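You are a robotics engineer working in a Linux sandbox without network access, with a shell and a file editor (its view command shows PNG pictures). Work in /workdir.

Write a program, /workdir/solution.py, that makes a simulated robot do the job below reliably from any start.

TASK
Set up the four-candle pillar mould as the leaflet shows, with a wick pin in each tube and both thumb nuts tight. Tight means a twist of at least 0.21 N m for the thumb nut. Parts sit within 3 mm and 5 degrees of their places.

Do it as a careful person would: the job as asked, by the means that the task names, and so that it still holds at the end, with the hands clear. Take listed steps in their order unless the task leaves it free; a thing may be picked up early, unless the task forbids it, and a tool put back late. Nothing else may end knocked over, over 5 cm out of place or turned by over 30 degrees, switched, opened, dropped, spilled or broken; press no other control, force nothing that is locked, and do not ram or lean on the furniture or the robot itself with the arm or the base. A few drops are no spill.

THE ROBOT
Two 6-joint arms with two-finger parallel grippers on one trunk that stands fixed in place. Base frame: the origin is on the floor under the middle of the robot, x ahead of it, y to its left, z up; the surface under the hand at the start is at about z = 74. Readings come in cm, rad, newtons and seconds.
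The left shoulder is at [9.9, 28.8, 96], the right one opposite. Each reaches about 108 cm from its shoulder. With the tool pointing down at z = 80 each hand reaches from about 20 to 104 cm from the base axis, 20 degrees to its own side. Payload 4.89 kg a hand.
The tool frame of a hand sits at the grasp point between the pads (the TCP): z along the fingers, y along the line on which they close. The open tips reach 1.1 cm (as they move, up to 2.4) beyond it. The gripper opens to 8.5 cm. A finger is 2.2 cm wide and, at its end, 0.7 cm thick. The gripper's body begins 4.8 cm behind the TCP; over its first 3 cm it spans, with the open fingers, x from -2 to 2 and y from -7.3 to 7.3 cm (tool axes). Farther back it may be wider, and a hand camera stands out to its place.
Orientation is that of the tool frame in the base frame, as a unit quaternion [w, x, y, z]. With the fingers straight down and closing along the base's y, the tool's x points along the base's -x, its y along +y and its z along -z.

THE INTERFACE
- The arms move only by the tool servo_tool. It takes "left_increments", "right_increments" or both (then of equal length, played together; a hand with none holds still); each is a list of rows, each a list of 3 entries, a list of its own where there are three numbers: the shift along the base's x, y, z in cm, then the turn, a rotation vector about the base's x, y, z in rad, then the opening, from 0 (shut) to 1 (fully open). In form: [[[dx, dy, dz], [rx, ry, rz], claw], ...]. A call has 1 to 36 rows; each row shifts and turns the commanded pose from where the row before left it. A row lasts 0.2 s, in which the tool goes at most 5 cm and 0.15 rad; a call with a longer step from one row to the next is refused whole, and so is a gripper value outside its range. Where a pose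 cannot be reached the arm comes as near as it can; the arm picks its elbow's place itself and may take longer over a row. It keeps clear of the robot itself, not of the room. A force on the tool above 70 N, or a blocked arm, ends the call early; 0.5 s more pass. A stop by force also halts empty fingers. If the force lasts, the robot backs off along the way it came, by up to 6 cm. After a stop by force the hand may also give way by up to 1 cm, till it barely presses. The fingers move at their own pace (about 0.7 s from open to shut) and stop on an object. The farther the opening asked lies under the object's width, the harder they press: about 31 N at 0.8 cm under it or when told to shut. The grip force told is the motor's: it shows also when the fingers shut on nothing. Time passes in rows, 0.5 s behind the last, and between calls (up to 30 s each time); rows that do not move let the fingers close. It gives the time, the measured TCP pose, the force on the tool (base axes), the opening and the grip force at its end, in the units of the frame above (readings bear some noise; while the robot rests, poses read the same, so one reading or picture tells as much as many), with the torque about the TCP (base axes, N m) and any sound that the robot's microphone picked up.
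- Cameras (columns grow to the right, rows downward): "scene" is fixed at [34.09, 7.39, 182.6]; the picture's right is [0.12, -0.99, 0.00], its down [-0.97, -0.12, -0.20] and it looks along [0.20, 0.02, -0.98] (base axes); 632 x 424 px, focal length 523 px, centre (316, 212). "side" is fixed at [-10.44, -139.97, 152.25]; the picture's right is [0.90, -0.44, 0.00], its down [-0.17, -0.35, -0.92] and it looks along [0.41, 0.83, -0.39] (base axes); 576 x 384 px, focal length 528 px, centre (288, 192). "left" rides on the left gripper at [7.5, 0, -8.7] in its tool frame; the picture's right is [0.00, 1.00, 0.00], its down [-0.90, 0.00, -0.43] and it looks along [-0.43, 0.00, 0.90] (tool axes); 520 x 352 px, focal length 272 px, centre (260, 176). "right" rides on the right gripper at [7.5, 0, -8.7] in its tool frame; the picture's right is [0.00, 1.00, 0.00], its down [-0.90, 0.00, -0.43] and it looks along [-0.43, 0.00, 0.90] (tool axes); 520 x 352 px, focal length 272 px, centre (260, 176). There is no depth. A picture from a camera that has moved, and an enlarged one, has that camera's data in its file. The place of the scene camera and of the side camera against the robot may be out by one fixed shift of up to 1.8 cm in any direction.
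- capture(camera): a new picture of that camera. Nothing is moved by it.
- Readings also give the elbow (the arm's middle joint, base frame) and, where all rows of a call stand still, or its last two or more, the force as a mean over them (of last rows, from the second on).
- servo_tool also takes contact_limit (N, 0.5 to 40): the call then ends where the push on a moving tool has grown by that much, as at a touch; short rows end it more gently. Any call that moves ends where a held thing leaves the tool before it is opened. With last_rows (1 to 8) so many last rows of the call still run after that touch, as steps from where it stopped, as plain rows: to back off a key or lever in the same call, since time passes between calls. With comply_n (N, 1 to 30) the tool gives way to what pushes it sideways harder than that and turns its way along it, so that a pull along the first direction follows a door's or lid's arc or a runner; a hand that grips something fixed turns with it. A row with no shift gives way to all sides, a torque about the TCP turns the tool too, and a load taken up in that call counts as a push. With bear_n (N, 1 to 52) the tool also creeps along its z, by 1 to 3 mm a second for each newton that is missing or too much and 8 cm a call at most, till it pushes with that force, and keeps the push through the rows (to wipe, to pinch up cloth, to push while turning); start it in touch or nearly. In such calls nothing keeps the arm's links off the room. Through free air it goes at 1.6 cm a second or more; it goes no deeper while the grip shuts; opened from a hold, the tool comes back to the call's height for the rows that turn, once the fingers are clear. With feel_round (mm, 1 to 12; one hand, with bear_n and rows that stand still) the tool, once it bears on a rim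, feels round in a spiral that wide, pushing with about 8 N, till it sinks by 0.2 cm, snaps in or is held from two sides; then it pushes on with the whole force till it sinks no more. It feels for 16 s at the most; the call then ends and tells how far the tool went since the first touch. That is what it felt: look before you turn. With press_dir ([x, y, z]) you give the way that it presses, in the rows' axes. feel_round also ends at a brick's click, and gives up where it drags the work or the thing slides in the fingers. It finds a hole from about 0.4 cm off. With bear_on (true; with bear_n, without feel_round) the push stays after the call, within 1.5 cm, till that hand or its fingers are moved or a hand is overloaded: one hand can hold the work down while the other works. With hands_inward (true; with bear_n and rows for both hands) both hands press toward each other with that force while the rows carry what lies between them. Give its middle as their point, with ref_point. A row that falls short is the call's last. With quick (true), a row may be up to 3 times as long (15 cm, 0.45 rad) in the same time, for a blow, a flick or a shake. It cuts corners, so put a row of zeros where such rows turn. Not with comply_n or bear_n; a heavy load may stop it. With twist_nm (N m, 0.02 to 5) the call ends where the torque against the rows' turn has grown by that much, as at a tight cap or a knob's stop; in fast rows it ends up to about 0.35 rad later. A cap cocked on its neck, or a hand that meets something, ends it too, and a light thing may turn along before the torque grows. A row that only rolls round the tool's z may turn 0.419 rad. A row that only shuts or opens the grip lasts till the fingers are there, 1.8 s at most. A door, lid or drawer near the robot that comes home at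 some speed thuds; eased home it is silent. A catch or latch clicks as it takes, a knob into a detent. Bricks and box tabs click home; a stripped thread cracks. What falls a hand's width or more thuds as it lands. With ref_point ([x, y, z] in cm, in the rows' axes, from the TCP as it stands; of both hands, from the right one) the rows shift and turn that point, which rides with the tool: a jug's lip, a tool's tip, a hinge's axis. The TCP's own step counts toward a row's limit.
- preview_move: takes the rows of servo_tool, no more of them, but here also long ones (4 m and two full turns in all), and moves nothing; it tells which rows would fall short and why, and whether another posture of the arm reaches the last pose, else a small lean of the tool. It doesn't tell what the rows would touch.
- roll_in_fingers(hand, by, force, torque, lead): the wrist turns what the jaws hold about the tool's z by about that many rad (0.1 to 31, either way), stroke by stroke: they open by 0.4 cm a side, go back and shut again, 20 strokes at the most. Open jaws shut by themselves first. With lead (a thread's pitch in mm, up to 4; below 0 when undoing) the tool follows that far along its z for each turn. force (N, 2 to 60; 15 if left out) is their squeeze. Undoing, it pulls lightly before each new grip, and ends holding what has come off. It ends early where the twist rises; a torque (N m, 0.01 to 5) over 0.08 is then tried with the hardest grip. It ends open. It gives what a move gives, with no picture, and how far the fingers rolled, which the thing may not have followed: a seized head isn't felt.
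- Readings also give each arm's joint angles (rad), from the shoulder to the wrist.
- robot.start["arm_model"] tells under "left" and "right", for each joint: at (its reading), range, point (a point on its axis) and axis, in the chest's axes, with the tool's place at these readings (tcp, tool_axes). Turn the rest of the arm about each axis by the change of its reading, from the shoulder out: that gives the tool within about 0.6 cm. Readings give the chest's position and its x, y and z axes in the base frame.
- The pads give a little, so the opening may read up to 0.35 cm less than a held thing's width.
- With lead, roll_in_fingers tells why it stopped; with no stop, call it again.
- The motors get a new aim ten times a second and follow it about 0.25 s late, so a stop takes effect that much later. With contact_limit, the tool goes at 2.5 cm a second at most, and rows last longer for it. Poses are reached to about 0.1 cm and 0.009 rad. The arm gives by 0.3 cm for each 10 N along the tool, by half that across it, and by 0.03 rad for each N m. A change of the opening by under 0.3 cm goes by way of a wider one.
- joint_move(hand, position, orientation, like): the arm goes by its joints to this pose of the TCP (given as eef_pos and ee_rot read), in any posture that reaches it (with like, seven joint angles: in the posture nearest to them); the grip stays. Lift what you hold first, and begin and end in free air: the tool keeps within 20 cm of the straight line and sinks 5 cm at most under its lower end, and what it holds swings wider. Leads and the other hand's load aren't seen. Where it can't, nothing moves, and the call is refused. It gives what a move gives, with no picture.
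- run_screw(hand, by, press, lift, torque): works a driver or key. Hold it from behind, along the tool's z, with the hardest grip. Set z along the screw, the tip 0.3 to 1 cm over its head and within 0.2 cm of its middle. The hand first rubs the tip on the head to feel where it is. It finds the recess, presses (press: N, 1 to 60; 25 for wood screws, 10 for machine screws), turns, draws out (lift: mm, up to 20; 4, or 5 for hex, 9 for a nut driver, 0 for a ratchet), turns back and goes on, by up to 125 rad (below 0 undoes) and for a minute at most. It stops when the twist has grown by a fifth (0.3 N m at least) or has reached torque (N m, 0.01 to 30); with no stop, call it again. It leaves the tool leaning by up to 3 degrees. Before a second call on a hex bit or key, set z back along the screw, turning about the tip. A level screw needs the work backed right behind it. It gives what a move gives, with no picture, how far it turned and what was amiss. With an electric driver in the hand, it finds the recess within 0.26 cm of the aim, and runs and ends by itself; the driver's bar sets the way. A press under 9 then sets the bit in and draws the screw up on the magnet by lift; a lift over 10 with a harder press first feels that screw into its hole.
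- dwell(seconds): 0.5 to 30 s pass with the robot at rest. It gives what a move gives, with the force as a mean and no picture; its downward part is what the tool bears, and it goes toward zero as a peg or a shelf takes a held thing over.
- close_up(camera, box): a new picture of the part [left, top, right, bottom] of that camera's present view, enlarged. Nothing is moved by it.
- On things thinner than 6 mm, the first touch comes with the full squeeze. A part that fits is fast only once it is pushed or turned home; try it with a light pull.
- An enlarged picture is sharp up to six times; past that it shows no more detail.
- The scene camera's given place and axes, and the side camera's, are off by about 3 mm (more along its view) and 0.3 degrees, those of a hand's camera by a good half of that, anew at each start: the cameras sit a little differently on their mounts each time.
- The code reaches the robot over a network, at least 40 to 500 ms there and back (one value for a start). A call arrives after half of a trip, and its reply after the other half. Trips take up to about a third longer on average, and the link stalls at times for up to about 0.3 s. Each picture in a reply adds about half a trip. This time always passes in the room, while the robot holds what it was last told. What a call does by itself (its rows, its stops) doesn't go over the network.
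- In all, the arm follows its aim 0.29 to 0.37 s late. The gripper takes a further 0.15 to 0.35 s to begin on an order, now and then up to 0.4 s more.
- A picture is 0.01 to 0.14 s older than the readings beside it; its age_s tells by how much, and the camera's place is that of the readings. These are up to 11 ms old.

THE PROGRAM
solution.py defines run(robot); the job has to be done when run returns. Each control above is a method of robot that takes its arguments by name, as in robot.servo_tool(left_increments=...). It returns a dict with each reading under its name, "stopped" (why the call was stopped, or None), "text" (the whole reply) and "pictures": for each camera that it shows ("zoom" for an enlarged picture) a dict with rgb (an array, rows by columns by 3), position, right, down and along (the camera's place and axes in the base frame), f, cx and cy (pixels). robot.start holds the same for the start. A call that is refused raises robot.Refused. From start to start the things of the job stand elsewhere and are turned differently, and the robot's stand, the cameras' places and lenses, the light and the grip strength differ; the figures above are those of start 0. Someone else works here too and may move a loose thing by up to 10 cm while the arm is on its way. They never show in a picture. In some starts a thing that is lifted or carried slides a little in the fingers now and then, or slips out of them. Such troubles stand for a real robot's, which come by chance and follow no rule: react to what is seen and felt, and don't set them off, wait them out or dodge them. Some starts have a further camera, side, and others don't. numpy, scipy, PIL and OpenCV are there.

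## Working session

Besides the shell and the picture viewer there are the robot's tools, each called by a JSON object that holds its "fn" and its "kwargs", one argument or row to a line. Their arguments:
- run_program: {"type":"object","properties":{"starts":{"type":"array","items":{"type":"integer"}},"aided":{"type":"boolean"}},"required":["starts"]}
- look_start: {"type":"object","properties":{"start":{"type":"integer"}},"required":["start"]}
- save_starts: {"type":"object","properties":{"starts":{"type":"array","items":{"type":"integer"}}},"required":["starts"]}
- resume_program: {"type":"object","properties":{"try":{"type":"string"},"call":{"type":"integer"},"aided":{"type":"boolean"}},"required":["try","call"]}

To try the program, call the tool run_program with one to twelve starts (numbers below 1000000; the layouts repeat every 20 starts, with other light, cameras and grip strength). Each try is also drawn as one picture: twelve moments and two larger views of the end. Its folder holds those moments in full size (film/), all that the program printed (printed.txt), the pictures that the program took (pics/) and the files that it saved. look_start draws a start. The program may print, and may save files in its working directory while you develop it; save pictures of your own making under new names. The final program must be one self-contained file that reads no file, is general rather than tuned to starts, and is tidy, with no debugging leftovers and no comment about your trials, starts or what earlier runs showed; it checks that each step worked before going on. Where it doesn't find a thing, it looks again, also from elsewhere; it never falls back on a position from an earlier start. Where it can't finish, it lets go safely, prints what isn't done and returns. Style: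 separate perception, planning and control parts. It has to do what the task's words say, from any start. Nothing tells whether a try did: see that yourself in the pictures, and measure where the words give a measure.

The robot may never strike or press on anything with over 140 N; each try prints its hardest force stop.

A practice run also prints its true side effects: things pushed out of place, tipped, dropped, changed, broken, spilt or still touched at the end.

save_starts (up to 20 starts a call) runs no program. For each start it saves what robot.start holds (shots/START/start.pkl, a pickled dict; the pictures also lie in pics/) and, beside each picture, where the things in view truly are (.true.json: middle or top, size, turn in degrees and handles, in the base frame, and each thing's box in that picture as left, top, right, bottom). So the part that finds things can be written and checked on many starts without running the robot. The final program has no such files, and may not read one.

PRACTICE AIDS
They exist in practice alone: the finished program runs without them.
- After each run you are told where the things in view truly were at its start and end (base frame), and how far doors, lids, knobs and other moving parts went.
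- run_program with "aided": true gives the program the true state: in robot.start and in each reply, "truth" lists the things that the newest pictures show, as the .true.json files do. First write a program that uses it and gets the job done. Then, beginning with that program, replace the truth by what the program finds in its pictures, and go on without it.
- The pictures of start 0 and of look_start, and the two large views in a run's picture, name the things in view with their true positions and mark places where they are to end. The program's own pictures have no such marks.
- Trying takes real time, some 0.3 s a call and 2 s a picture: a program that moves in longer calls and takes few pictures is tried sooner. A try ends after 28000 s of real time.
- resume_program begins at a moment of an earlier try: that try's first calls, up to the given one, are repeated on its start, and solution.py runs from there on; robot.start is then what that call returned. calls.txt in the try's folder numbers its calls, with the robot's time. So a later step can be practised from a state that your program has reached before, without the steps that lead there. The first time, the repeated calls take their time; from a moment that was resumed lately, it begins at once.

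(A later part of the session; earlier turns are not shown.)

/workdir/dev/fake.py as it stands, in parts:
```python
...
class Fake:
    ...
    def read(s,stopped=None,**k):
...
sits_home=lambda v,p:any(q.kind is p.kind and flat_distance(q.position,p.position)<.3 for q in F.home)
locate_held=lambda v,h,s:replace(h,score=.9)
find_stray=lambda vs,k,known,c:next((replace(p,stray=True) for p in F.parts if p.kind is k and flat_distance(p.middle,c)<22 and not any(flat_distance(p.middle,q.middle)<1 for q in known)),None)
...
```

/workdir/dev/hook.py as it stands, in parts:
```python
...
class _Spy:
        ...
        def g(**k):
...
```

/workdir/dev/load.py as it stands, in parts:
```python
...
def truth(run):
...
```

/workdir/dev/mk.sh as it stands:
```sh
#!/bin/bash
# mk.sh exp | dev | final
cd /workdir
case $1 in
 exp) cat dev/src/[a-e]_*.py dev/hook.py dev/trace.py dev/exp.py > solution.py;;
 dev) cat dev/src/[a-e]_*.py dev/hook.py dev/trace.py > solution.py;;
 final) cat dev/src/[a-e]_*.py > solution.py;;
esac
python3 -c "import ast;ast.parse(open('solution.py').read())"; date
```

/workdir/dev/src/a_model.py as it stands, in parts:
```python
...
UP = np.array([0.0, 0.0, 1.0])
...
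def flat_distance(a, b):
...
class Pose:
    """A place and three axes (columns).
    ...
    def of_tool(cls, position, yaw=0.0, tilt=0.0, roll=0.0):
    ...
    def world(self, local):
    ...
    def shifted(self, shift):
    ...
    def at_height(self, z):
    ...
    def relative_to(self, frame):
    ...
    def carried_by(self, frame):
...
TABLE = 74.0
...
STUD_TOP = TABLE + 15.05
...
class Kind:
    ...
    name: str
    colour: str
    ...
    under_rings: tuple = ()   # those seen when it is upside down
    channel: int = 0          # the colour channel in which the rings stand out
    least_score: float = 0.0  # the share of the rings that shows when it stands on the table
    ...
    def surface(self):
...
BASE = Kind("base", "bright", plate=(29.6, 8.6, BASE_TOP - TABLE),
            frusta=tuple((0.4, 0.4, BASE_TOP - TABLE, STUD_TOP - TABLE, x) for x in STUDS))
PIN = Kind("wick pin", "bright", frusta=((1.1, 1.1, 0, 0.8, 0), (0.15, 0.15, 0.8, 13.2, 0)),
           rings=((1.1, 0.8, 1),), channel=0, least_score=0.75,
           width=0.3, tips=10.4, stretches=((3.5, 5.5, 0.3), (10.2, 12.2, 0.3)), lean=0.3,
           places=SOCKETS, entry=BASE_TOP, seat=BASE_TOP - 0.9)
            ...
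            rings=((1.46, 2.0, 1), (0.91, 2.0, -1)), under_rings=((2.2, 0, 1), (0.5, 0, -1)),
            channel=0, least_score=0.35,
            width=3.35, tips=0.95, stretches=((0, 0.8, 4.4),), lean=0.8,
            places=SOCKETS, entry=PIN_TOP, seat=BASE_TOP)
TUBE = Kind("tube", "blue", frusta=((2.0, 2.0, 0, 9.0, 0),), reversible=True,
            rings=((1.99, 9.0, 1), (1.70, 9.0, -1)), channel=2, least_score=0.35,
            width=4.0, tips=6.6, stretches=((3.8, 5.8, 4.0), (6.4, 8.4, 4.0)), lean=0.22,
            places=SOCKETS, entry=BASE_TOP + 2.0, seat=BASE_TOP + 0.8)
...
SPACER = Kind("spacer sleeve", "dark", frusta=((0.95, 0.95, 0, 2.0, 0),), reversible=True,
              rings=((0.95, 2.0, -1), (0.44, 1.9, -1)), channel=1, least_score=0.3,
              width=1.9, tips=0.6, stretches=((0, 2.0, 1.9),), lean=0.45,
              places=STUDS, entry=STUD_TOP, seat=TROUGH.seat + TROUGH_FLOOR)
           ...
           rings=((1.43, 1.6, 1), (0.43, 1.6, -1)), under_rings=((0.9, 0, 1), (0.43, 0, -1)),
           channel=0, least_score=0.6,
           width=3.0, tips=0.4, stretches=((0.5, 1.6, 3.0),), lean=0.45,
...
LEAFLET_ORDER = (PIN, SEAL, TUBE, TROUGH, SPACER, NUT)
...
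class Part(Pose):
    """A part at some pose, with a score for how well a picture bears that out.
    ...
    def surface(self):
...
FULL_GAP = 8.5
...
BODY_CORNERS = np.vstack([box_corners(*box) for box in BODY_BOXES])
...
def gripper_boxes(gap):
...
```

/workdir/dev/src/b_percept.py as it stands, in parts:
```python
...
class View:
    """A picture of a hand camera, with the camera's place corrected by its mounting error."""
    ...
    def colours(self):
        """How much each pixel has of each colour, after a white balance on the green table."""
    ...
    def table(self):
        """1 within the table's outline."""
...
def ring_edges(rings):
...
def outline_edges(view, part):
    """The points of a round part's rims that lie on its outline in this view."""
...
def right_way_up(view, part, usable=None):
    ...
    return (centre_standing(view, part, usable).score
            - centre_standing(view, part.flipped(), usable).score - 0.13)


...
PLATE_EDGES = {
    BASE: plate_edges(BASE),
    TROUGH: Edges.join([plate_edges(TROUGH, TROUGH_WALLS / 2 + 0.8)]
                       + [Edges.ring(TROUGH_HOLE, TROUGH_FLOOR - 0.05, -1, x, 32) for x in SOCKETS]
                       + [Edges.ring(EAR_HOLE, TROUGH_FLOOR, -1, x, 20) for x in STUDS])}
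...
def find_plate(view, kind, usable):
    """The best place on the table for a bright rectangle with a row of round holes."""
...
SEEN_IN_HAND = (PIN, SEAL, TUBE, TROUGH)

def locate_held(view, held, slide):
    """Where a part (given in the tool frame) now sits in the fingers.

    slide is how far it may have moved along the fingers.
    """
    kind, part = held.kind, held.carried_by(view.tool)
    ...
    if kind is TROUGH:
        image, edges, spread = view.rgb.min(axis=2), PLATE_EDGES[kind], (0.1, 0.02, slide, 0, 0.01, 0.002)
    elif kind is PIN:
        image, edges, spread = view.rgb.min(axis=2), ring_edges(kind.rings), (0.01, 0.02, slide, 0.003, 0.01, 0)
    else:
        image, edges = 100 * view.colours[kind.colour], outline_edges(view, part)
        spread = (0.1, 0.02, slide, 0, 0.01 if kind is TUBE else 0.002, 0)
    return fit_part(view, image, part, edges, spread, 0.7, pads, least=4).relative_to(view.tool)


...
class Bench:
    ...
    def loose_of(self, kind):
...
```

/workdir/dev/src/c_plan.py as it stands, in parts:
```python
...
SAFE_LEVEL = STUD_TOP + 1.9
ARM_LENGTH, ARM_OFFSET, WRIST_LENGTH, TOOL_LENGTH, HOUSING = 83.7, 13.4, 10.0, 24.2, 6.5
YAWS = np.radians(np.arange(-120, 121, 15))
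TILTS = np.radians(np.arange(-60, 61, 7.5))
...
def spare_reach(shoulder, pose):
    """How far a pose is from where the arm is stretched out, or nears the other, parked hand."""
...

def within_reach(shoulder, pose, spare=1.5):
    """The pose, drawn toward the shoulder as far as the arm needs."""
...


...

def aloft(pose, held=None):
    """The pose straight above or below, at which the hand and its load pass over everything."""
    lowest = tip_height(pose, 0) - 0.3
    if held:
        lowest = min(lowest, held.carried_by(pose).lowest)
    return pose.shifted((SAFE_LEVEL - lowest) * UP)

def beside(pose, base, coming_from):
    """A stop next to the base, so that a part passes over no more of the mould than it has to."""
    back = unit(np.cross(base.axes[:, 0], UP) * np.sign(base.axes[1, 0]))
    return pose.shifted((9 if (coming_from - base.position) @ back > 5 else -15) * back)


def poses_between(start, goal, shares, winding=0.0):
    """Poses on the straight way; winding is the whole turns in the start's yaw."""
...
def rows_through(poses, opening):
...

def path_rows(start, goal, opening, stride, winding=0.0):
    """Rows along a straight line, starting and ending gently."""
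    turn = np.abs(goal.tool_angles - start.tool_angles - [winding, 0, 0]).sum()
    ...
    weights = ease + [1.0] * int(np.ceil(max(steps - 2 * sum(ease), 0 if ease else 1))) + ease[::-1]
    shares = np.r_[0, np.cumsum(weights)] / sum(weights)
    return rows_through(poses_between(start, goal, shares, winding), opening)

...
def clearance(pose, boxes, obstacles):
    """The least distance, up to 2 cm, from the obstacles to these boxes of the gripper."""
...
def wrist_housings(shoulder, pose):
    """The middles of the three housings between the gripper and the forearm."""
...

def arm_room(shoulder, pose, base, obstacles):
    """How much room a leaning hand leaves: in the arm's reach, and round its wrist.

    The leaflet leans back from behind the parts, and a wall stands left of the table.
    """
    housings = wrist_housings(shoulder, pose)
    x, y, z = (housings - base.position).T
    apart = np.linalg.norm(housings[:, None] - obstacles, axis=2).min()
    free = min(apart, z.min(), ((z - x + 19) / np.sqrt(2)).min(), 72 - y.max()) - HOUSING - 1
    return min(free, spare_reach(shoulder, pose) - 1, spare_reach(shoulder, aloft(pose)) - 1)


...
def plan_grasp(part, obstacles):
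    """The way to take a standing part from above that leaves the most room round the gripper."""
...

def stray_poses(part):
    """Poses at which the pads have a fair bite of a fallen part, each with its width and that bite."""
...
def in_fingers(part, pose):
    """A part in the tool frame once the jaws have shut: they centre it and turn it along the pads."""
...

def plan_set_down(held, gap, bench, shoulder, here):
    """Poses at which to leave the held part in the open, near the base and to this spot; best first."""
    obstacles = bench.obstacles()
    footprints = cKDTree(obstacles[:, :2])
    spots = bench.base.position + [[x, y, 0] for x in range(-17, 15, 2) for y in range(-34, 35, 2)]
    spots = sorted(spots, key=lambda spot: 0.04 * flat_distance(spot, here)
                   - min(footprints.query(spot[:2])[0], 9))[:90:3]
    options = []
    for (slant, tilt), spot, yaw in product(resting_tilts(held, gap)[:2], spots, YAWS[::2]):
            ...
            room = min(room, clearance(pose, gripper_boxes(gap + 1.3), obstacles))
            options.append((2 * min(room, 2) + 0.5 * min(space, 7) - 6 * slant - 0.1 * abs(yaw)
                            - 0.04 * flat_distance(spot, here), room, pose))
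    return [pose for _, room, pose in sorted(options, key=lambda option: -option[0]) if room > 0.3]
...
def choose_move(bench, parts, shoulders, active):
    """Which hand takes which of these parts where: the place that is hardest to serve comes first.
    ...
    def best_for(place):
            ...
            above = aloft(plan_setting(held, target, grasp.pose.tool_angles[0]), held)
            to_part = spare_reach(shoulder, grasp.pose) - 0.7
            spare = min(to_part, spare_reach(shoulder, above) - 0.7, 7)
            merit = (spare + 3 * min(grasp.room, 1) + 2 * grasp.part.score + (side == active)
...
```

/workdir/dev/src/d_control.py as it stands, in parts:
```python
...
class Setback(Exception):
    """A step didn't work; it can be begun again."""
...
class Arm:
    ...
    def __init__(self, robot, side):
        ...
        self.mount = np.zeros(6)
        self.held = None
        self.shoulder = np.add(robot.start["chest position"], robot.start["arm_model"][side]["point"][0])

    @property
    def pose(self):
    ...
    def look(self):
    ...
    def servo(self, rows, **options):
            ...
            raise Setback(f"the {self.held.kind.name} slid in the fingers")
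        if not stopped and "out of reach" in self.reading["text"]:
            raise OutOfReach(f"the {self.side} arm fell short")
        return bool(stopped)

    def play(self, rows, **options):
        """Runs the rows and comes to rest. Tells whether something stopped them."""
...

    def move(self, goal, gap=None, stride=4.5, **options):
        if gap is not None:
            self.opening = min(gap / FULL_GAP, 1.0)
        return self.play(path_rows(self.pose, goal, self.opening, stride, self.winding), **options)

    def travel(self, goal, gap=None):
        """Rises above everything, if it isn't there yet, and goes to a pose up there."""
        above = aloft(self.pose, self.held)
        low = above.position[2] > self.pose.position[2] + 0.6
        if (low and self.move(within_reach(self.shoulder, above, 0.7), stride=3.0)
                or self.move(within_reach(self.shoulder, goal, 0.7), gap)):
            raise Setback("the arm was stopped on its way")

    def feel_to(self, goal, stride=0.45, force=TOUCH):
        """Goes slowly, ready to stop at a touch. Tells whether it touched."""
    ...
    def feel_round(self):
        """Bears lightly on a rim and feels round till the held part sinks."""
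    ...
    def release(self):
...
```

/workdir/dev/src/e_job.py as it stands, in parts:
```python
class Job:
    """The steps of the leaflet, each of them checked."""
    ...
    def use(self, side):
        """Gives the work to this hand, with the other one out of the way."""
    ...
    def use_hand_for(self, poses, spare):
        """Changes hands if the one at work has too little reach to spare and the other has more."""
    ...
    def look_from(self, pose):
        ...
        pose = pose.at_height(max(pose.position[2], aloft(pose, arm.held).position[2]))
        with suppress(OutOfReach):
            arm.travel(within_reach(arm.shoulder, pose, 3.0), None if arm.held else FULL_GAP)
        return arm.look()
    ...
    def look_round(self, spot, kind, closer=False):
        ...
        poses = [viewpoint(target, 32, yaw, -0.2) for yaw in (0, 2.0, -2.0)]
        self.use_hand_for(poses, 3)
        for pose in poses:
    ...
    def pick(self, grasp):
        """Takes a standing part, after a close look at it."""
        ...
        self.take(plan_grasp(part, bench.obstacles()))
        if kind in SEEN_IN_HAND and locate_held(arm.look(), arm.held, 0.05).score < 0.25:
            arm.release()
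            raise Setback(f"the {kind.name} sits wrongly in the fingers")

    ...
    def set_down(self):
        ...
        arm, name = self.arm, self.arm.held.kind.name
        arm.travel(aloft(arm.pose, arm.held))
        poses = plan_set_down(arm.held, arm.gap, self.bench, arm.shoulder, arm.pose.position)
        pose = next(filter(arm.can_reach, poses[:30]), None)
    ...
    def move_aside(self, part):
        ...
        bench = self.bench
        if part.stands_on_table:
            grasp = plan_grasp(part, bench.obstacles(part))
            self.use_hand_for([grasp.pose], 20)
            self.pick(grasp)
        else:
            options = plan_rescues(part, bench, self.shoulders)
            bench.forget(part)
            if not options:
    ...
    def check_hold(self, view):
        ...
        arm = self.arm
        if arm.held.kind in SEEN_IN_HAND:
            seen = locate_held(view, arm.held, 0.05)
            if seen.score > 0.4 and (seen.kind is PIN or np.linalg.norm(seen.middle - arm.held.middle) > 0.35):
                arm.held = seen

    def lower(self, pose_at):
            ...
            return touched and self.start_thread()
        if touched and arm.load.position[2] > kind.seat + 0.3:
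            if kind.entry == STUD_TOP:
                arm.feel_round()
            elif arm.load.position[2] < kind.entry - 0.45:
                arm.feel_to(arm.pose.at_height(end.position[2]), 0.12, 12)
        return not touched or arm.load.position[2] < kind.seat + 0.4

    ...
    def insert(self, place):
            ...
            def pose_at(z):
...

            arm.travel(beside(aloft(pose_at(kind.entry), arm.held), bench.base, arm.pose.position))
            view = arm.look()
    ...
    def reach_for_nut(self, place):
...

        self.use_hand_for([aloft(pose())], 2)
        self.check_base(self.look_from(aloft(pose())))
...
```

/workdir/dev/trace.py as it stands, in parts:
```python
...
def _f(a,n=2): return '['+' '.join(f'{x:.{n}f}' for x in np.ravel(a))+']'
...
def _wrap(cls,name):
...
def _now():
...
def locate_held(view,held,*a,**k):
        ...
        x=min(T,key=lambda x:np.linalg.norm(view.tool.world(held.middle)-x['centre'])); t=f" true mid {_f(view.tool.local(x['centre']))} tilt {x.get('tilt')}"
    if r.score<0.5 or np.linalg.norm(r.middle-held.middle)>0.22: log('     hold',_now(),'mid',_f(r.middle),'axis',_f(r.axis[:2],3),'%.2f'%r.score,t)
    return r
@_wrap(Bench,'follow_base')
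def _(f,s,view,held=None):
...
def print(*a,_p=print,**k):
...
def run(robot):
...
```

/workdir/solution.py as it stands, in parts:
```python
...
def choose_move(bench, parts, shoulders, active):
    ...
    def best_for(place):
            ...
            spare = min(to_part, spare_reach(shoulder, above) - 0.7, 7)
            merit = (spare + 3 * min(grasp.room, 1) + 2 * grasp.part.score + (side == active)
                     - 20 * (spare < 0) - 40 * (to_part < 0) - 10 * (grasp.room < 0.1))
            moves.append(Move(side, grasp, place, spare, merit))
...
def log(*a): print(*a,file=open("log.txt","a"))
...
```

View /workdir/dev/m.png

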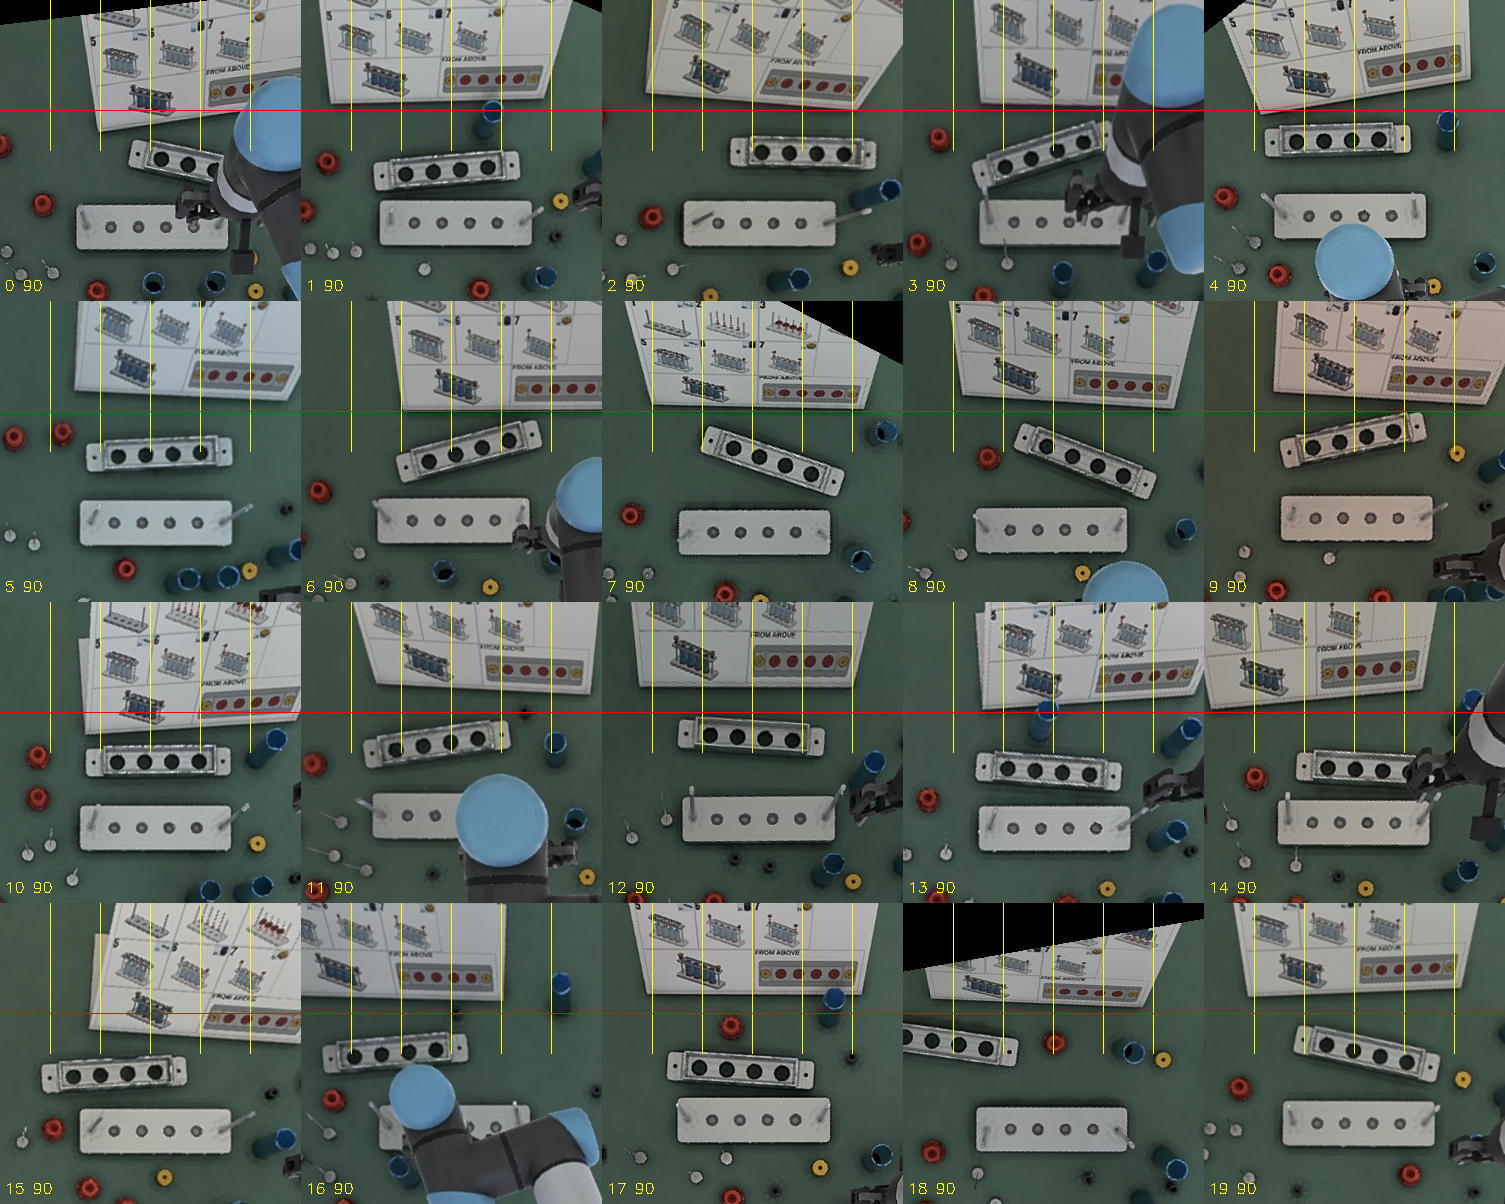

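```bash
cd /workdir/dev; cp -r src src_019; python3 - <<'E'
import re
def sub(f,a,b,n=1):
    s=open(f).read(); assert s.count(a)>=1,(f,a); assert n==0 or s.count(a)==n,(f,a,s.count(a)); open(f,'w').write(s.replace(a,b))
A,B,C,D,E=[f'src/{x}.py' for x in('a_model','b_percept','c_plan','d_control','e_job')]
# right way up
sub(A,'''    channel: int = 0          # the''','''    top_lead: float = 0.0     # by how much the former outscore the latter when it is upright
    channel: int = 0          # the''')
sub(A,'''            channel=0, least_score=0.35,
            width=3.35''','''            top_lead=-0.2, channel=0, least_score=0.35,
            width=3.35''')
sub(A,'''           channel=0, least_score=0.6,''','''           top_lead=0.13, channel=0, least_score=0.6,''')
sub(B,"usable).score - 0.13)","usable).score - part.kind.top_lead)")
# hold
sub(B,'''def locate_held(view, held, slide):
    """Where a part (given in the tool frame) now sits in the fingers.

    slide is how far it may have moved along the fingers.
    """''','''def locate_held(view, held):
    """Where a part (given in the tool frame) is now seen to sit in the fingers."""''')
sub(B,'''        image, edges, spread = view.rgb.min(axis=2), PLATE_EDGES[kind], (0.1, 0.02, slide, 0, 0.01, 0.002)
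    elif kind is PIN:
        image, edges, spread = view.rgb.min(axis=2), ring_edges(kind.rings), (0.01, 0.02, slide, 0.003, 0.01, 0)
    else:
        image, edges = 100 * view.colours[kind.colour], outline_edges(view, part)
        spread = (0.1, 0.02, slide, 0, 0.01 if kind is TUBE else 0.002, 0)''','''        image, edges = view.rgb.min(axis=2), PLATE_EDGES[kind]
        spread = (0.1, 0.02, 0.3, 0, 0.01, 0.002)
    elif kind is PIN:
        image, edges = view.rgb.min(axis=2), ring_edges(kind.rings)
        spread = (0.01, 0.02, 0.05, 0.003, 0.01, 0)
    else:
        image, edges = 100 * view.colours[kind.colour], outline_edges(view, part)
        spread = (0.1, 0.02, 0.3, 0, 0.01 if kind is TUBE else 0.002, 0)''')
# reach
sub(C,"= 83.7, 13.4","= 81.6, 13.4")
sub(C,'''YAWS = np''','''WALL, LEAFLET = 72.0, 18.0    # how far left of the base's middle, and how far behind it, they may begin
YAWS = np''')
sub(C,"def within_reach(shoulder, pose, spare=1.5):","def within_reach(shoulder, pose, spare):")
sub(C,'''def aloft(pose, held=None):
    """The pose straight above or below, at which the hand and its load pass over everything."""''','''def aloft(pose, held=None, level=SAFE_LEVEL):
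    """The pose straight above or below, at which the hand and its load just clear this level."""''')
sub(C,"pose.shifted((SAFE_LEVEL - lowest) * UP)","pose.shifted((level - lowest) * UP)")
sub(C,"> 5 else -15) * back","> 5 else -11.5) * back")
sub(C,'''def path_rows(start, goal, opening, stride, winding=0.0):
    """Rows along a straight line, starting and ending gently."""''','''def straight_path(start, goal, stride, winding):
    """Poses along a straight line, one for each row, starting and ending gently."""''')
sub(C,'''    shares = np.r_[0, np.cumsum(weights)] / sum(weights)
    return rows_through(poses_between(start, goal, shares, winding), opening)''','''    return poses_between(start, goal, np.cumsum(weights) / sum(weights), winding)''')
sub(C,"def poses_between(start, goal, shares, winding=0.0):","def poses_between(start, goal, shares, winding):")
sub(C,'''def arm_room(shoulder, pose, base, obstacles):
    """How much room a leaning hand leaves: in the arm's reach, and round its wrist.

    The leaflet leans back from behind the parts, and a wall stands left of the table.
    """
    housings = wrist_housings(shoulder, pose)
    x, y, z = (housings - base.position).T
    apart = np.linalg.norm(housings[:, None] - obstacles, axis=2).min()
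    free = min(apart, z.min(), ((z - x + 19) / np.sqrt(2)).min(), 72 - y.max()) - HOUSING - 1
    return min(free, spare_reach(shoulder, pose) - 1, spare_reach(shoulder, aloft(pose)) - 1)
''','''def surrounding_room(points, base):
    """How far points keep from the table, the leaflet that leans back behind the parts, and the wall."""
    x, y, z = (points - base.position).T
    return float(np.min([z, (z - x + LEAFLET) / np.sqrt(2), WALL - y]))


def off_the_wall(pose, base):
    """The pose, moved to the right as far as the forearm needs to keep off the wall at any yaw."""
    excess = pose.position[1] + ARM_OFFSET + HOUSING + 7 - base.position[1] - WALL
    return pose.shifted([0, -max(excess, 0), 0])


def arm_room(shoulder, pose, base, obstacles):
    """How much room a pose leaves: in the arm's reach, and round its wrist."""
    housings = wrist_housings(shoulder, pose)
    apart = np.linalg.norm(housings[:, None] - obstacles, axis=2).min()
    free = min(apart, surrounding_room(housings, base)) - HOUSING - 1
    return min(free, spare_reach(shoulder, pose) - 0.3, spare_reach(shoulder, aloft(pose)) + 1)


def carrying_level(way, held, gap, bench):
    """The lowest level at which the hand and its load keep clear of everything along this way."""
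    obstacles, boxes = bench.obstacles(), gripper_boxes(gap)
    nearest = cKDTree(obstacles)

    def is_free(pose):
        load = held.carried_by(pose).surface()
        return min(clearance(pose, boxes, obstacles), nearest.query(load)[0].min(),
                   surrounding_room(np.vstack([load, pose.world(BODY_CORNERS)]), bench.base)) > 1.9

    return next((level for level in np.arange(TABLE + 3, SAFE_LEVEL - 1, 2)
                 if level > held.carried_by(way[0]).lowest
                 and all(is_free(aloft(pose, held, level)) for pose in way)), SAFE_LEVEL)
''')
sub(C,'''            to_part = spare_reach(shoulder, grasp.pose) - 0.7
            spare = min(to_part, spare_reach(shoulder, above) - 0.7, 7)''','''            to_part = min(spare_reach(shoulder, grasp.pose) - 0.3,
                          surrounding_room(wrist_housings(shoulder, grasp.pose), bench.base) - HOUSING)
            spare = min(to_part, spare_reach(shoulder, above) - 0.7, 5)''')
# control
sub(D,'''        self.held = None
        self.shoulder''','''        self.held = None
        self.held_as_seen = None
        self.reach_margin = 0.6
        self.shoulder''')
sub(D,'''        if not stopped and "out of reach" in self.reading["text"]:
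''','''        if not stopped and "out of reach" in self.reading["text"]:
            self.reach_margin = min(self.reach_margin + 0.4, 2.0)
''')
sub(D,'''    def move(self, goal, gap=None, stride=4.5, **options):
        if gap is not None:
            self.opening = min(gap / FULL_GAP, 1.0)
        return self.play(path_rows(self.pose, goal, self.opening, stride, self.winding), **options)

    def travel(self, goal, gap=None):
        """Rises above everything, if it isn't there yet, and goes to a pose up there."""
        above = aloft(self.pose, self.held)
        low = above.position[2] > self.pose.position[2] + 0.6
        if (low and self.move(within_reach(self.shoulder, above, 0.7), stride=3.0)
                or self.move(within_reach(self.shoulder, goal, 0.7), gap)):
            raise Setback("the arm was stopped on its way")
''','''    def way_to(self, goal, stride):
        return straight_path(self.pose, goal, stride, self.winding)

    def move(self, goal, stride=4.5, **options):
        return self.play(rows_through([self.pose] + self.way_to(goal, stride), self.opening), **options)

    def fly(self, goal, stride=4.2):
        """Goes through free air, keeping within the arm's reach all the way."""
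        way = [within_reach(self.shoulder, pose, self.reach_margin) for pose in self.way_to(goal, stride)]
        if self.play(rows_through([self.pose] + way, self.opening)):
            raise Setback("the arm was stopped on its way")

    def rise(self, level=SAFE_LEVEL):
        above = aloft(self.pose, self.held, level)
        if above.position[2] > self.pose.position[2] + 0.6:
            self.fly(above, 3.0)

    def travel(self, goal, gap=None):
        """Rises above everything, if it isn't there yet, and goes to a pose up there."""
        self.rise()
        if gap is not None:
            self.opening = min(gap / FULL_GAP, 1.0)
        self.fly(goal)

    def carry(self, goal, bench):
        """Brings the load to a pose above everything, low over the table, so that it can't fall far."""
        level = carrying_level([self.pose] + self.way_to(goal, 1.5), self.held, self.gap, bench)
        self.rise(level)
        self.fly(aloft(goal, self.held, level), 3.6)
        self.rise()
''')
# job
sub(E,"arm.travel(within_reach(arm.shoulder, pose, 3.0), None if arm.held else FULL_GAP)","arm.travel(within_reach(arm.shoulder, pose, 1.2), None if arm.held else FULL_GAP)")
sub(E,'''        with suppress(OutOfReach):''','''        if self.bench:
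            pose = off_the_wall(pose, self.bench.base)
        with suppress(OutOfReach):''')
sub(E,"self.use_hand_for(poses, 3)","self.use_hand_for(poses, 1)")
sub(E,"self.use_hand_for([aloft(pose())], 2)","self.use_hand_for([aloft(pose())], 1)")
sub(E,'''        if kind in SEEN_IN_HAND and locate_held(arm.look(), arm.held, 0.05).score < 0.25:
            arm.release()
            raise Setback(f"the {kind.name} sits wrongly in the fingers")''','''        if kind in SEEN_IN_HAND:
            arm.held_as_seen = locate_held(arm.look(), arm.held)
            if arm.held_as_seen.score < 0.25:
                arm.release()
                raise Setback(f"the {kind.name} sits wrongly in the fingers")''')
sub(E,'''        if arm.held.kind in SEEN_IN_HAND:
            seen = locate_held(view, arm.held, 0.05)
            if seen.score > 0.4 and (seen.kind is PIN or np.linalg.norm(seen.middle - arm.held.middle) > 0.35):
                arm.held = seen
''','''        if arm.held.kind not in SEEN_IN_HAND:
            return
        before, seen = arm.held_as_seen, locate_held(view, arm.held)
        if seen.score > 0.4 and seen.kind is PIN:
            arm.held = seen
        elif seen.score > 0.4 and np.linalg.norm(seen.middle - before.middle) > 0.27:
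            arm.held, arm.held_as_seen = arm.held.relative_to(before).carried_by(seen), seen
''')
sub(E,'''        if touched and arm.load.position[2] > kind.seat + 0.3:
            if kind.entry == STUD_TOP:
                arm.feel_round()
            elif arm.load.position[2] < kind.entry - 0.45:
                arm.feel_to(arm.pose.at_height(end.position[2]), 0.12, 12)
''','''        if touched and kind.entry == STUD_TOP and arm.load.position[2] > kind.seat + 0.3:
            arm.feel_round()
        entered = kind is TUBE or arm.load.position[2] < kind.entry - 0.45
        if touched and entered and arm.load.position[2] > kind.seat + 0.3:
            arm.feel_to(arm.pose.at_height(end.position[2]), 0.12, 12)
''')
sub(E,"            arm.travel(beside(aloft(pose_at(kind.entry), arm.held), bench.base, arm.pose.position))","            arm.carry(beside(pose_at(kind.entry), bench.base, arm.pose.position), bench)")
sub(E,'''        arm.travel(aloft(arm.pose, arm.held))
        poses''','''        arm.rise()
        poses''')
sub(E,'''        if part.stands_on_table:
            grasp = plan_grasp(part, bench.obstacles(part))
            self.use_hand_for([grasp.pose], 20)
            self.pick(grasp)
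        else:''','''        grasp = plan_grasp(part, bench.obstacles(part))
        if part.stands_on_table and any(room_to_take(shoulder, grasp, bench.base) > 0
                                        for shoulder in self.shoulders.values()):
            self.use(max(self.arms, key=lambda side: room_to_take(self.shoulders[side], grasp, bench.base)))
            self.pick(grasp)
        else:''')
sub(C,'''            to_part = min(spare_reach(shoulder, grasp.pose) - 0.3,
                          surrounding_room(wrist_housings(shoulder, grasp.pose), bench.base) - HOUSING)
''','''            to_part = room_to_take(shoulder, grasp, bench.base)
''')
sub(C,'''def stray_poses(part):''','''def room_to_take(shoulder, grasp, base):
    """What an arm has to spare at a grasp from above: of its reach, and toward the wall."""
    return min(spare_reach(shoulder, grasp.pose) - 0.3,
               surrounding_room(wrist_housings(shoulder, grasp.pose), base) - HOUSING)


def stray_poses(part):''')
sub('fake.py',"locate_held=lambda v,h,s:","locate_held=lambda v,h:")
E
cat > tmp.py <<'E'
from load import *
for s in range(20):
    d=pickle.load(open(f'../shots/{s}/start.pkl','rb'))
    v=View(d['pictures']['right'],8.5); b=find_plate(v,BASE,v.open_view)
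    sh={h:np.add(d["chest position"], d["arm_model"][h]["point"][0]) for h in('left','right')}
    out=[]
    for x in truth(f'start{s}'):
        k=[k for k in LEAFLET_ORDER if k.name[-4:] in x['name']][0]; p=Part.level(k,*x['centre'][:2],np.radians(x['yaw'])); g=plan_grasp(p,b.surface())
        h=max(sh,key=lambda h:room_to_take(sh[h],g,b)); r=room_to_take(sh[h],g,b)
        if r<4.5: out.append(f"{k.name} {(p.position-b.position)[:2].round()} {h} {r:.1f} aloft {spare_reach(sh[h],aloft(g.pose)):.1f} / held {spare_reach(sh[h],aloft(g.pose,in_fingers(p,g.pose))):.1f}")
    print(s,b.position[:2].round(),out)
E
python3 tmp.py; time python3 fake.py 0.01 0 1 2 3 4 5 6 7 8 9 2>&1 | grep -v "roll " | cut -c1-200
```

```text
0 [63.  4.] []
1 [68. -1.] ['tube [19. -6.] right 3.3 aloft 1.3 / held -0.5']
2 [ 68. -11.] []
3 [68. -6.] []
4 [73. -6.] ['pouring trough [15.  2.] right 1.6 aloft -0.9 / held -0.9']
5 [73.  4.] ['pouring trough [13. -1.] left 2.7 aloft 0.2 / held 0.2']
6 [68. -6.] []
7 [68. -6.] []
8 [ 73. -16.] ['seal [14. 12.] right 2.1 aloft -0.4 / held -0.5']
9 [68.  4.] []
10 [63.  4.] []
11 [ 73. -11.] ['pouring trough [14.  2.] right 4.4 aloft 1.8 / held 1.8', 'spacer sleeve [ 21. -15.] right 3.3 aloft 0.8 / held 0.7']
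12 [73. -6.] ['pouring trough [16.  1.] right 1.0 aloft -1.5 / held -1.5']
13 [ 68. -11.] ['tube [20.  3.] right 3.2 aloft 1.2 / held -0.6']
14 [63. -1.] []
15 [73. -6.] ['pouring trough [11.  8.] left 4.1 aloft 1.5 / held 1.5']
16 [68. -6.] ['tube [ 24. -21.] right 3.8 aloft 1.8 / held -0.1', 'spacer sleeve [22. -0.] right 0.3 aloft -2.1 / held -2.2']
17 [68. -1.] ['seal [19.  4.] left 3.0 aloft 0.5 / held 0.4']
18 [68. -1.] ['seal [17. -1.] right 3.4 aloft 0.9 / held 0.7']
19 [68. -6.] []
Trying again: the wick pin slipped out of the fingers.
   set down wick pin slant 87 [-30.  -7.  -0.] h -0.1
   set down wick pin slant 87 [60. -7.  0.] h -0.1
   set down wick pin slant 12 [-90.  60.   0.] h -0.1
Trying again: the seal slipped out of the fingers.
Trying again: the tube slipped out of the fingers.
   set down tube slant 180 [90. 60.  0.] h -0.1
Trying again: the thumb nut slipped out of the fingers.
   set down thumb nut slant 7 [-30.  53.   0.] h 0.1
== layout 0 home 17 calls 418 t 1145 real 36
Trying again: the seal slipped out of the fingers.
== layout 1 home 17 calls 296 t 811 real 12
Trying again: the seal slipped out of the fingers.
Trying again: the seal slipped out of the fingers.
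Trying again: the seal slipped out of the fingers.
   set down seal slant 37 [ -0. -38.   0.] h -0.1
== layout 2 home 17 calls 339 t 918 real 23
Trying again: the wick pin slipped out of the fingers.
   set down wick pin slant 87 [ 30. -30.   0.] h -0.1
   set down wick pin slant 4 [ 30. -52.   0.] h -0.1
Trying again: the tube slipped out of the fingers.
Trying again: the tube slipped out of the fingers.
== layout 3 home 17 calls 349 t 937 real 24
Trying again: the tube slipped out of the fingers.
   set down tube slant 180 [-30. -38.   0.] h -0.1
== layout 4 home 17 calls 318 t 883 real 19
Trying again: the wick pin slipped out of the fingers.
Trying again: the seal slipped out of the fingers.
   handover seal [-0.    -0.     1.277] [-90.  68.  -0.] [ -0.   0. -68.]
   set down seal slant 8 [ -0. -38.  -0.] h 0.8
Trying again: the seal slipped out of the fingers.
   handover seal [-0.    -0.     1.277] [90. 67.  0.] [ 0.  0. 68.]
   set down seal slant 8 [  0. -38.   0.] h 0.8
Trying again: the seal slipped out of the fingers.
   handover seal [-0.    -0.     1.277] [-90.  67.   0.] [ 14.  -6. -68.]
   set down seal slant 8 [ 90. -37.  -0.] h 0.8
Trying again: the tube slipped out of the fingers.
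   set down spacer sleeve slant 0 [0. 0. 0.] h -0.1
   set down spacer sleeve slant 0 [0. 0. 0.] h -0.1
   set down spacer sleeve slant 0 [0. 0. 0.] h -0.1
   set down spacer sleeve slant 0 [0. 0. 0.] h -0.1
   set down spacer sleeve slant 0 [0. 0. 0.] h -0.1
   set down spacer sleeve slant 0 [0. 0. 0.] h -0.1
   set down spacer sleeve slant 0 [0. 0. 0.] h -0.1
   set down spacer sleeve slant 0 [0. 0. 0.] h -0.1
   set down spacer sleeve slant 0 [0. 0. 0.] h -0.1
   set down spacer sleeve slant 0 [0. 0. 0.] h -0.1
   set down spacer sleeve slant 0 [0. 0. 0.] h -0.1
   set down spacer sleeve slant 0 [0. 0. 0.] h -0.1
   set down spacer sleeve slant 0 [0. 0. 0.] h -0.1
   set down spacer sleeve slant 0 [0. 0. 0.] h -0.1
   set down spacer sleeve slant 0 [0. 0. 0.] h -0.1
   set down spacer sleeve slant 0 [0. 0. 0.] h -0.1
Stopping: too many steps went wrong. Not done: 2 x spacer sleeve, 2 x thumb nut, tightening the thumb nuts.
== layout 5 home 13 calls 537 t 1144 real 83
Trying again: the wick pin slipped out of the fingers.
   set down wick pin slant 4 [ -0. -52.   0.] h -0.1
Trying again: the wick pin slipped out of the fingers.
   set down wick pin slant 87 [-30.   8.   0.] h -0.1
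   set down wick pin slant 12 [-30.  60.  -0.] h -0.1
== layout 6 home 17 calls 360 t 981 real 23
Trying again: the wick pin slipped out of the fingers.
Trying again: the wick pin slipped out of the fingers.
   set down wick pin slant 87 [ 30. -30.  -0.] h -0.1
   set down wick pin slant 4 [ 60. -53.   0.] h -0.1
Trying again: the wick pin slipped out of the fingers.
   set down wick pin slant 12 [-120.   60.   -0.] h -0.1
== layout 7 home 17 calls 371 t 1005 real 26
== layout 8 home 17 calls 289 t 796 real 9
Trying again: the wick pin slipped out of the fingers.
Trying again: the seal slipped out of the fingers.
   set down seal slant 7 [ 0. 53.  0.] h 0.7
== layout 9 home 17 calls 326 t 885 real 13
real	4m29.843s
user	4m23.955s
sys	0m0.470s
```

```bash
cd /workdir/dev; cat > tmp.py <<'E'
import sys; sys.argv=['x','0.01']
exec(open('fake.py').read())
_ma=Job.move_aside
def ma(j,p):
    if p.kind is SPACER:
        b=j.bench; m=choose_move(b,b.loose_of(SPACER),j.shoulders,j.arm.side)
        print('aside',p.position,p.stray,[q.position for q in b.loose_of(SPACER)],m.side,m.place,m.spare,m.grasp.part.position,m.grasp.room,[ (h,room_to_take(s,m.grasp,b.base)) for h,s in j.shoulders.items()],b.base.position)
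        j.c=getattr(j,'c',0)+1
        if j.c>2: raise SystemExit
    _ma(j,p)
Job.move_aside=ma
F=Fake(5,5,0.01); run(F)
E
python3 tmp.py | tail
```

```text
   set down seal slant 8 [  0. -38.   0.] h 0.8
Trying again: the seal slipped out of the fingers.
   handover seal [-0.    -0.     1.277] [-90.  67.   0.] [ 14.  -6. -68.]
   set down seal slant 8 [ 90. -37.  -0.] h 0.8
Trying again: the tube slipped out of the fingers.
aside [ 60.7 -30.   74. ] False [array([ 60.7, -30. ,  74. ]), array([ 75.8, -21.9,  74. ])] right 12.8 -0.38858191467919023 [ 60.7 -30.   74. ] 2.0 [('right', 20.690952380952382), ('left', np.float64(-1.8799999999999983))] [73.193  3.88  74.   ]
   set down spacer sleeve slant 0 [0. 0. 0.] h -0.1
aside [ 75.8 -21.9  74. ] False [array([ 75.8, -21.9,  74. ]), array([ 60.193, -30.12 ,  74.   ])] right 12.8 -0.38858191467919023 [ 75.8 -21.9  74. ] 2.0 [('right', np.float64(19.694503813754157)), ('left', np.float64(-2.5190742640961785))] [73.193  3.88  74.   ]
   set down spacer sleeve slant 0 [0. 0. 0.] h -0.1
aside [ 60.193 -30.12   74.   ] False [array([ 60.193, -30.12 ,  74.   ]), array([ 76.193, -22.12 ,  74.   ])] right 12.8 -0.388581932656362 [ 60.193 -30.12   74.   ] 2.0 [('right', 20.690952380952368), ('left', np.float64(-2.3038925094007885))] [73.193  3.88  74.   ]
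```

```bash
cd /workdir/dev; python3 - <<'E'
def sub(f,a,b,n=1):
    s=open(f).read(); assert s.count(a)>=1,(f,a); assert n==0 or s.count(a)==n,(f,a,s.count(a)); open(f,'w').write(s.replace(a,b))
A,B,C,D,E=[f'src/{x}.py' for x in('a_model','b_percept','c_plan','d_control','e_job')]
sub(C,'''def plan_set_down(held, gap, bench, shoulder, here):
    """Poses at which to leave the held part in the open, near the base and to this spot; best first."""
    obstacles = bench.obstacles()
    footprints = cKDTree(obstacles[:, :2])
    spots = bench.base.position + [[x, y, 0] for x in range(-17, 15, 2) for y in range(-34, 35, 2)]
    spots = sorted(spots, key=lambda spot: 0.04 * flat_distance(spot, here)
                   - min(footprints.query(spot[:2])[0], 9))[:90:3]
''','''def plan_set_down(held, gap, bench, shoulders, side, here):
    """Poses at which to leave the held part in the open; best first.

    Spots near here are liked, and those from which either hand can take the part.
    """
    obstacles, shoulder = bench.obstacles(), shoulders[side]
    footprints = cKDTree(obstacles[:, :2])

    def liking(spot):
        above = Pose.of_tool(spot + 12 * UP)
        shared = all(spare_reach(each, above) > 1.5 for each in shoulders.values())
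        return 3 * shared - 0.04 * flat_distance(spot, here)

    spots = bench.base.position + [[x, y, 0] for x in range(-17, 15, 2) for y in range(-34, 35, 2)]
    spots = sorted(spots, key=lambda spot: -liking(spot) - min(footprints.query(spot[:2])[0], 9))[:90:3]
''')
sub(C,'''            options.append((2 * min(room, 2) + 0.5 * min(space, 7) - 6 * slant - 0.1 * abs(yaw)
                            - 0.04 * flat_distance(spot, here), room, pose))''','''            merit = 2 * min(room, 2) + 0.5 * min(space, 7) - 6 * slant - 0.1 * abs(yaw) + liking(spot)
            options.append((merit, room, pose))''')
sub(E,"self.bench, arm.shoulder, arm.pose.position)","self.bench, self.shoulders, arm.side, arm.pose.position)")
E
nproc; for l in "0 1 2 3 4" "5 6 7 8 9" "10 11 12 13 14" "15 16 17 18 19"; do (python3 fake.py 0.0 $l 2>&1 | grep -v "roll " | cut -c1-200 > /tmp/f_${l:0:2}.txt) & done; wait; cat /tmp/f_*
```

```text
2
== layout 10 home 17 calls 289 t 792 real 29
== layout 11 home 17 calls 291 t 804 real 28
== layout 12 home 17 calls 290 t 807 real 38
== layout 13 home 17 calls 291 t 801 real 30
== layout 15 home 17 calls 291 t 808 real 30
== layout 16 home 17 calls 290 t 806 real 30
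== layout 17 home 17 calls 289 t 791 real 37
== layout 18 home 17 calls 291 t 806 real 28
== layout 19 home 17 calls 289 t 798 real 27bash: /tmp/f_${l:0:2}.txt: ambiguous redirect
bash: /tmp/f_${l:0:2}.txt: ambiguous redirect
```

```bash
cd /workdir/dev; cat > tmp.py <<'E'
import sys; L=sys.argv[1:]; sys.argv=['x','0']
exec(open('fake.py').read())
_cl=carrying_level
def carrying_level(way,held,gap,bench):
    t=time.time(); r=_cl(way,held,gap,bench); print(f'{held.kind.name[-4:]}:{r-74:.0f}({time.time()-t:.1f}s)',end=' '); return r
for a in L:
    F=Fake(int(a),int(a),0.); run(F); print('== layout',a,len(F.home),F.n,F.t)
E
(python3 tmp.py 0 1 2 3 4 | grep -v "^   roll" > /tmp/fa.txt &  python3 tmp.py 5 6 7 8 9 | grep -v "^   roll" > /tmp/fb.txt; wait); sed 's/   roll.*//' /tmp/fa.txt /tmp/fb.txt
```

```text
 pin:11(0.5s)  pin:17(0.1s)  pin:17(0.2s)  pin:5(0.1s) seal:5(0.1s) seal:17(0.1s) seal:11(0.3s) seal:3(0.1s) tube:11(0.2s) tube:3(0.1s) tube:11(0.1s) tube:5(0.1s) ough:9(0.2s) eeve:7(0.1s) eeve:15(0.2s)  nut:5(0.1s) 
 nut:17(0.1s) 
== layout 0 17 285 790.7999999999938
 pin:17(0.0s)  pin:17(0.1s)  pin:3(0.0s)  pin:3(0.0s) seal:5(0.1s) seal:17(0.1s) seal:5(0.1s) seal:3(0.0s) tube:3(0.1s) tube:5(0.1s) tube:9(0.2s) tube:7(0.0s) ough:9(0.2s) eeve:3(0.1s) eeve:15(0.1s)  nut:5(0.1s) 
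 nut:13(0.2s) 
== layout 1 17 286 793.1999999999941
 pin:11(0.2s)  pin:17(0.1s)  pin:15(0.1s)  pin:5(0.0s) seal:17(0.1s) seal:11(0.2s) seal:9(0.1s) seal:5(0.2s) tube:11(0.1s) tube:11(0.2s) tube:3(0.1s) tube:17(0.1s) ough:9(0.3s) eeve:9(0.1s) eeve:11(0.1s)  nut:7(0.1s) 
 nut:5(0.1s) 
== layout 2 17 286 791.5999999999939
 pin:17(0.2s)  pin:11(0.2s)  pin:15(0.1s)  pin:5(0.1s) seal:11(0.3s) seal:11(0.1s) seal:5(0.0s) seal:3(0.0s) tube:11(0.1s) tube:3(0.1s) tube:3(0.1s) tube:5(0.1s) ough:9(0.4s) eeve:5(0.0s) eeve:17(0.1s)  nut:5(0.1s) 
 nut:7(0.2s) 
== layout 3 17 287 790.5999999999942
 pin:5(0.1s)  pin:5(0.1s)  pin:5(0.1s)  pin:5(0.1s) seal:11(0.2s) seal:5(0.1s) seal:5(0.2s) seal:11(0.1s) tube:11(0.1s) tube:11(0.2s) tube:5(0.1s) tube:5(0.1s) ough:9(0.4s) eeve:7(0.1s) eeve:5(0.1s)  nut:11(0.1s) 
 nut:5(0.0s) 
== layout 4 17 291 804.5999999999946
 pin:11(0.3s)  pin:17(0.1s)  pin:5(0.2s)  pin:5(0.2s) seal:5(0.1s) seal:5(0.1s) seal:5(0.1s) seal:3(0.0s) tube:11(0.1s) tube:3(0.1s) tube:5(0.1s) tube:7(0.2s) ough:9(0.4s)    set down spacer sleeve slant 0 [-0.  0.  0.] h -0.1
eeve:5(0.1s) eeve:9(0.2s)  nut:7(0.0s) 
   set down thumb nut slant 0 [0. 0. 0.] h -0.1
 nut:11(0.1s) 
== layout 5 17 319 867.6000000000089
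 pin:11(0.2s)  pin:11(0.2s)  pin:11(0.4s)  pin:5(0.1s) seal:11(0.4s) seal:11(0.1s) seal:9(0.1s) seal:5(0.1s) tube:11(0.2s) tube:11(0.2s) tube:3(0.1s) tube:17(0.1s) ough:9(0.3s) eeve:3(0.0s) eeve:5(0.0s)  nut:7(0.1s) 
 nut:5(0.1s) 
== layout 6 17 288 792.7999999999938
 pin:5(0.1s)  pin:5(0.2s)  pin:5(0.2s)  pin:5(0.1s) seal:5(0.2s) seal:5(0.1s) seal:17(0.1s) seal:3(0.0s) tube:11(0.2s) tube:7(0.0s) tube:5(0.1s) tube:5(0.1s) ough:9(0.2s) eeve:3(0.0s) eeve:5(0.1s)  nut:7(0.1s) 
 nut:5(0.1s) 
== layout 7 17 288 793.9999999999939
 pin:5(0.1s)  pin:3(0.1s)  pin:3(0.0s)  pin:3(0.1s) seal:5(0.1s) seal:15(0.3s) seal:3(0.1s) seal:3(0.1s) tube:11(0.1s) tube:5(0.1s) tube:3(0.1s) tube:9(0.1s) ough:9(0.3s) eeve:7(0.1s) eeve:11(0.2s)  nut:7(0.1s) 
 nut:7(0.1s) 
== layout 8 17 289 795.7999999999937
 pin:3(0.1s)  pin:17(0.2s)  pin:3(0.1s)  pin:5(0.1s) seal:5(0.1s) seal:5(0.1s) seal:3(0.1s) seal:3(0.1s) tube:3(0.1s) tube:3(0.1s) tube:11(0.1s) tube:5(0.1s) ough:9(0.3s) eeve:7(0.1s) eeve:17(0.1s)  nut:11(0.2s) 
 nut:11(0.1s) 
== layout 9 17 289 798.1999999999936
```

```bash
cd /workdir/dev; python3 - <<'E'
def sub(f,a,b,n=1):
    s=open(f).read(); assert s.count(a)>=1,(f,a); assert n==0 or s.count(a)==n,(f,a,s.count(a)); open(f,'w').write(s.replace(a,b))
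A,B,C,D,E=[f'src/{x}.py' for x in('a_model','b_percept','c_plan','d_control','e_job')]
sub(C,'''            merit = (spare + 3 * min(grasp.room, 1) + 2 * grasp.part.score + (side == active)
''','''            merit = (spare + 3 * min(grasp.room, 1) + grasp.part.score + (side == active)
                     - 0.05 * flat_distance(grasp.part.position, target.position)
''')
open('trace.py','a').write('''''')
s=open('trace.py').read()
s=s.replace("@_wrap(Bench,'follow_base')","""_cl=carrying_level
def carrying_level(way,held,gap,bench):
    r=_cl(way,held,gap,bench); log('     level %.0f'%(r-74)); return r
@_wrap(Job,'check_hold')
def _(f,s,view):
    h=s.arm.held; f(s,view)
    if s.arm.held is not h and np.linalg.norm(s.arm.held.middle-h.middle)>.15: log('     SLID',_now(),_f(s.arm.held.middle-h.middle),_f(s.arm.held.axis))
@_wrap(Bench,'follow_base')""").replace("if r.score<0.5 or np.linalg.norm(r.middle-held.middle)>0.22:","if r.score<0.45 or np.linalg.norm(r.middle-held.middle)>0.45:")
open('trace.py','w').write(s)
E
(python3 fake.py 0.01 5 12 2>&1 | grep -v "^   roll" > /tmp/fa.txt &  python3 fake.py 0.01 16 8 2>&1| grep -v "^   roll" > /tmp/fb.txt; wait); cat /tmp/fa.txt /tmp/fb.txt; ./mk.sh dev; python3 -m pyflakes ../solution.py 2>&1 | head
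```

```text
Trying again: the wick pin slipped out of the fingers.
Trying again: the seal slipped out of the fingers.
   handover seal [-0.    -0.     1.277] [-90.  68.  -0.] [ -7.   3. -68.]
   set down seal slant 8 [ -0. -38.  -0.] h 0.8
Trying again: the tube slipped out of the fingers.
   set down tube slant 180 [120.  60.  -0.] h -0.1
Trying again: the tube slipped out of the fingers.
   set down spacer sleeve slant 0 [0. 0. 0.] h -0.1
Trying again: the spacer sleeve slipped out of the fingers.
   set down spacer sleeve slant 0 [0. 0. 0.] h -0.1
   set down thumb nut slant 0 [0. 0. 0.] h -0.1
== layout 5 home 17 calls 429 t 1129 real 35
Trying again: the wick pin slipped out of the fingers.
Trying again: the seal slipped out of the fingers.
Trying again: the seal slipped out of the fingers.
   handover seal [-0.     0.     1.277] [-90.  68.  -0.] [ -0.   0. -68.]
   set down seal slant 8 [ -0. -38.   0.] h 0.8
Trying again: the tube slipped out of the fingers.
Trying again: the tube slipped out of the fingers.
   set down tube slant 180 [60. 60. -0.] h -0.1
== layout 12 home 17 calls 384 t 1027 real 20
Trying again: the wick pin slipped out of the fingers.
   set down wick pin slant 12 [  0. -53.  -0.] h -0.1
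Trying again: the tube slipped out of the fingers.
Trying again: the tube slipped out of the fingers.
   set down tube slant 180 [-30.  60.  -0.] h -0.1
Trying again: the tube slipped out of the fingers.
== layout 16 home 17 calls 371 t 1011 real 23
== layout 8 home 17 calls 289 t 796 real 11
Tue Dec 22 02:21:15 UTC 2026
python3.13: No module named pyflakes
```

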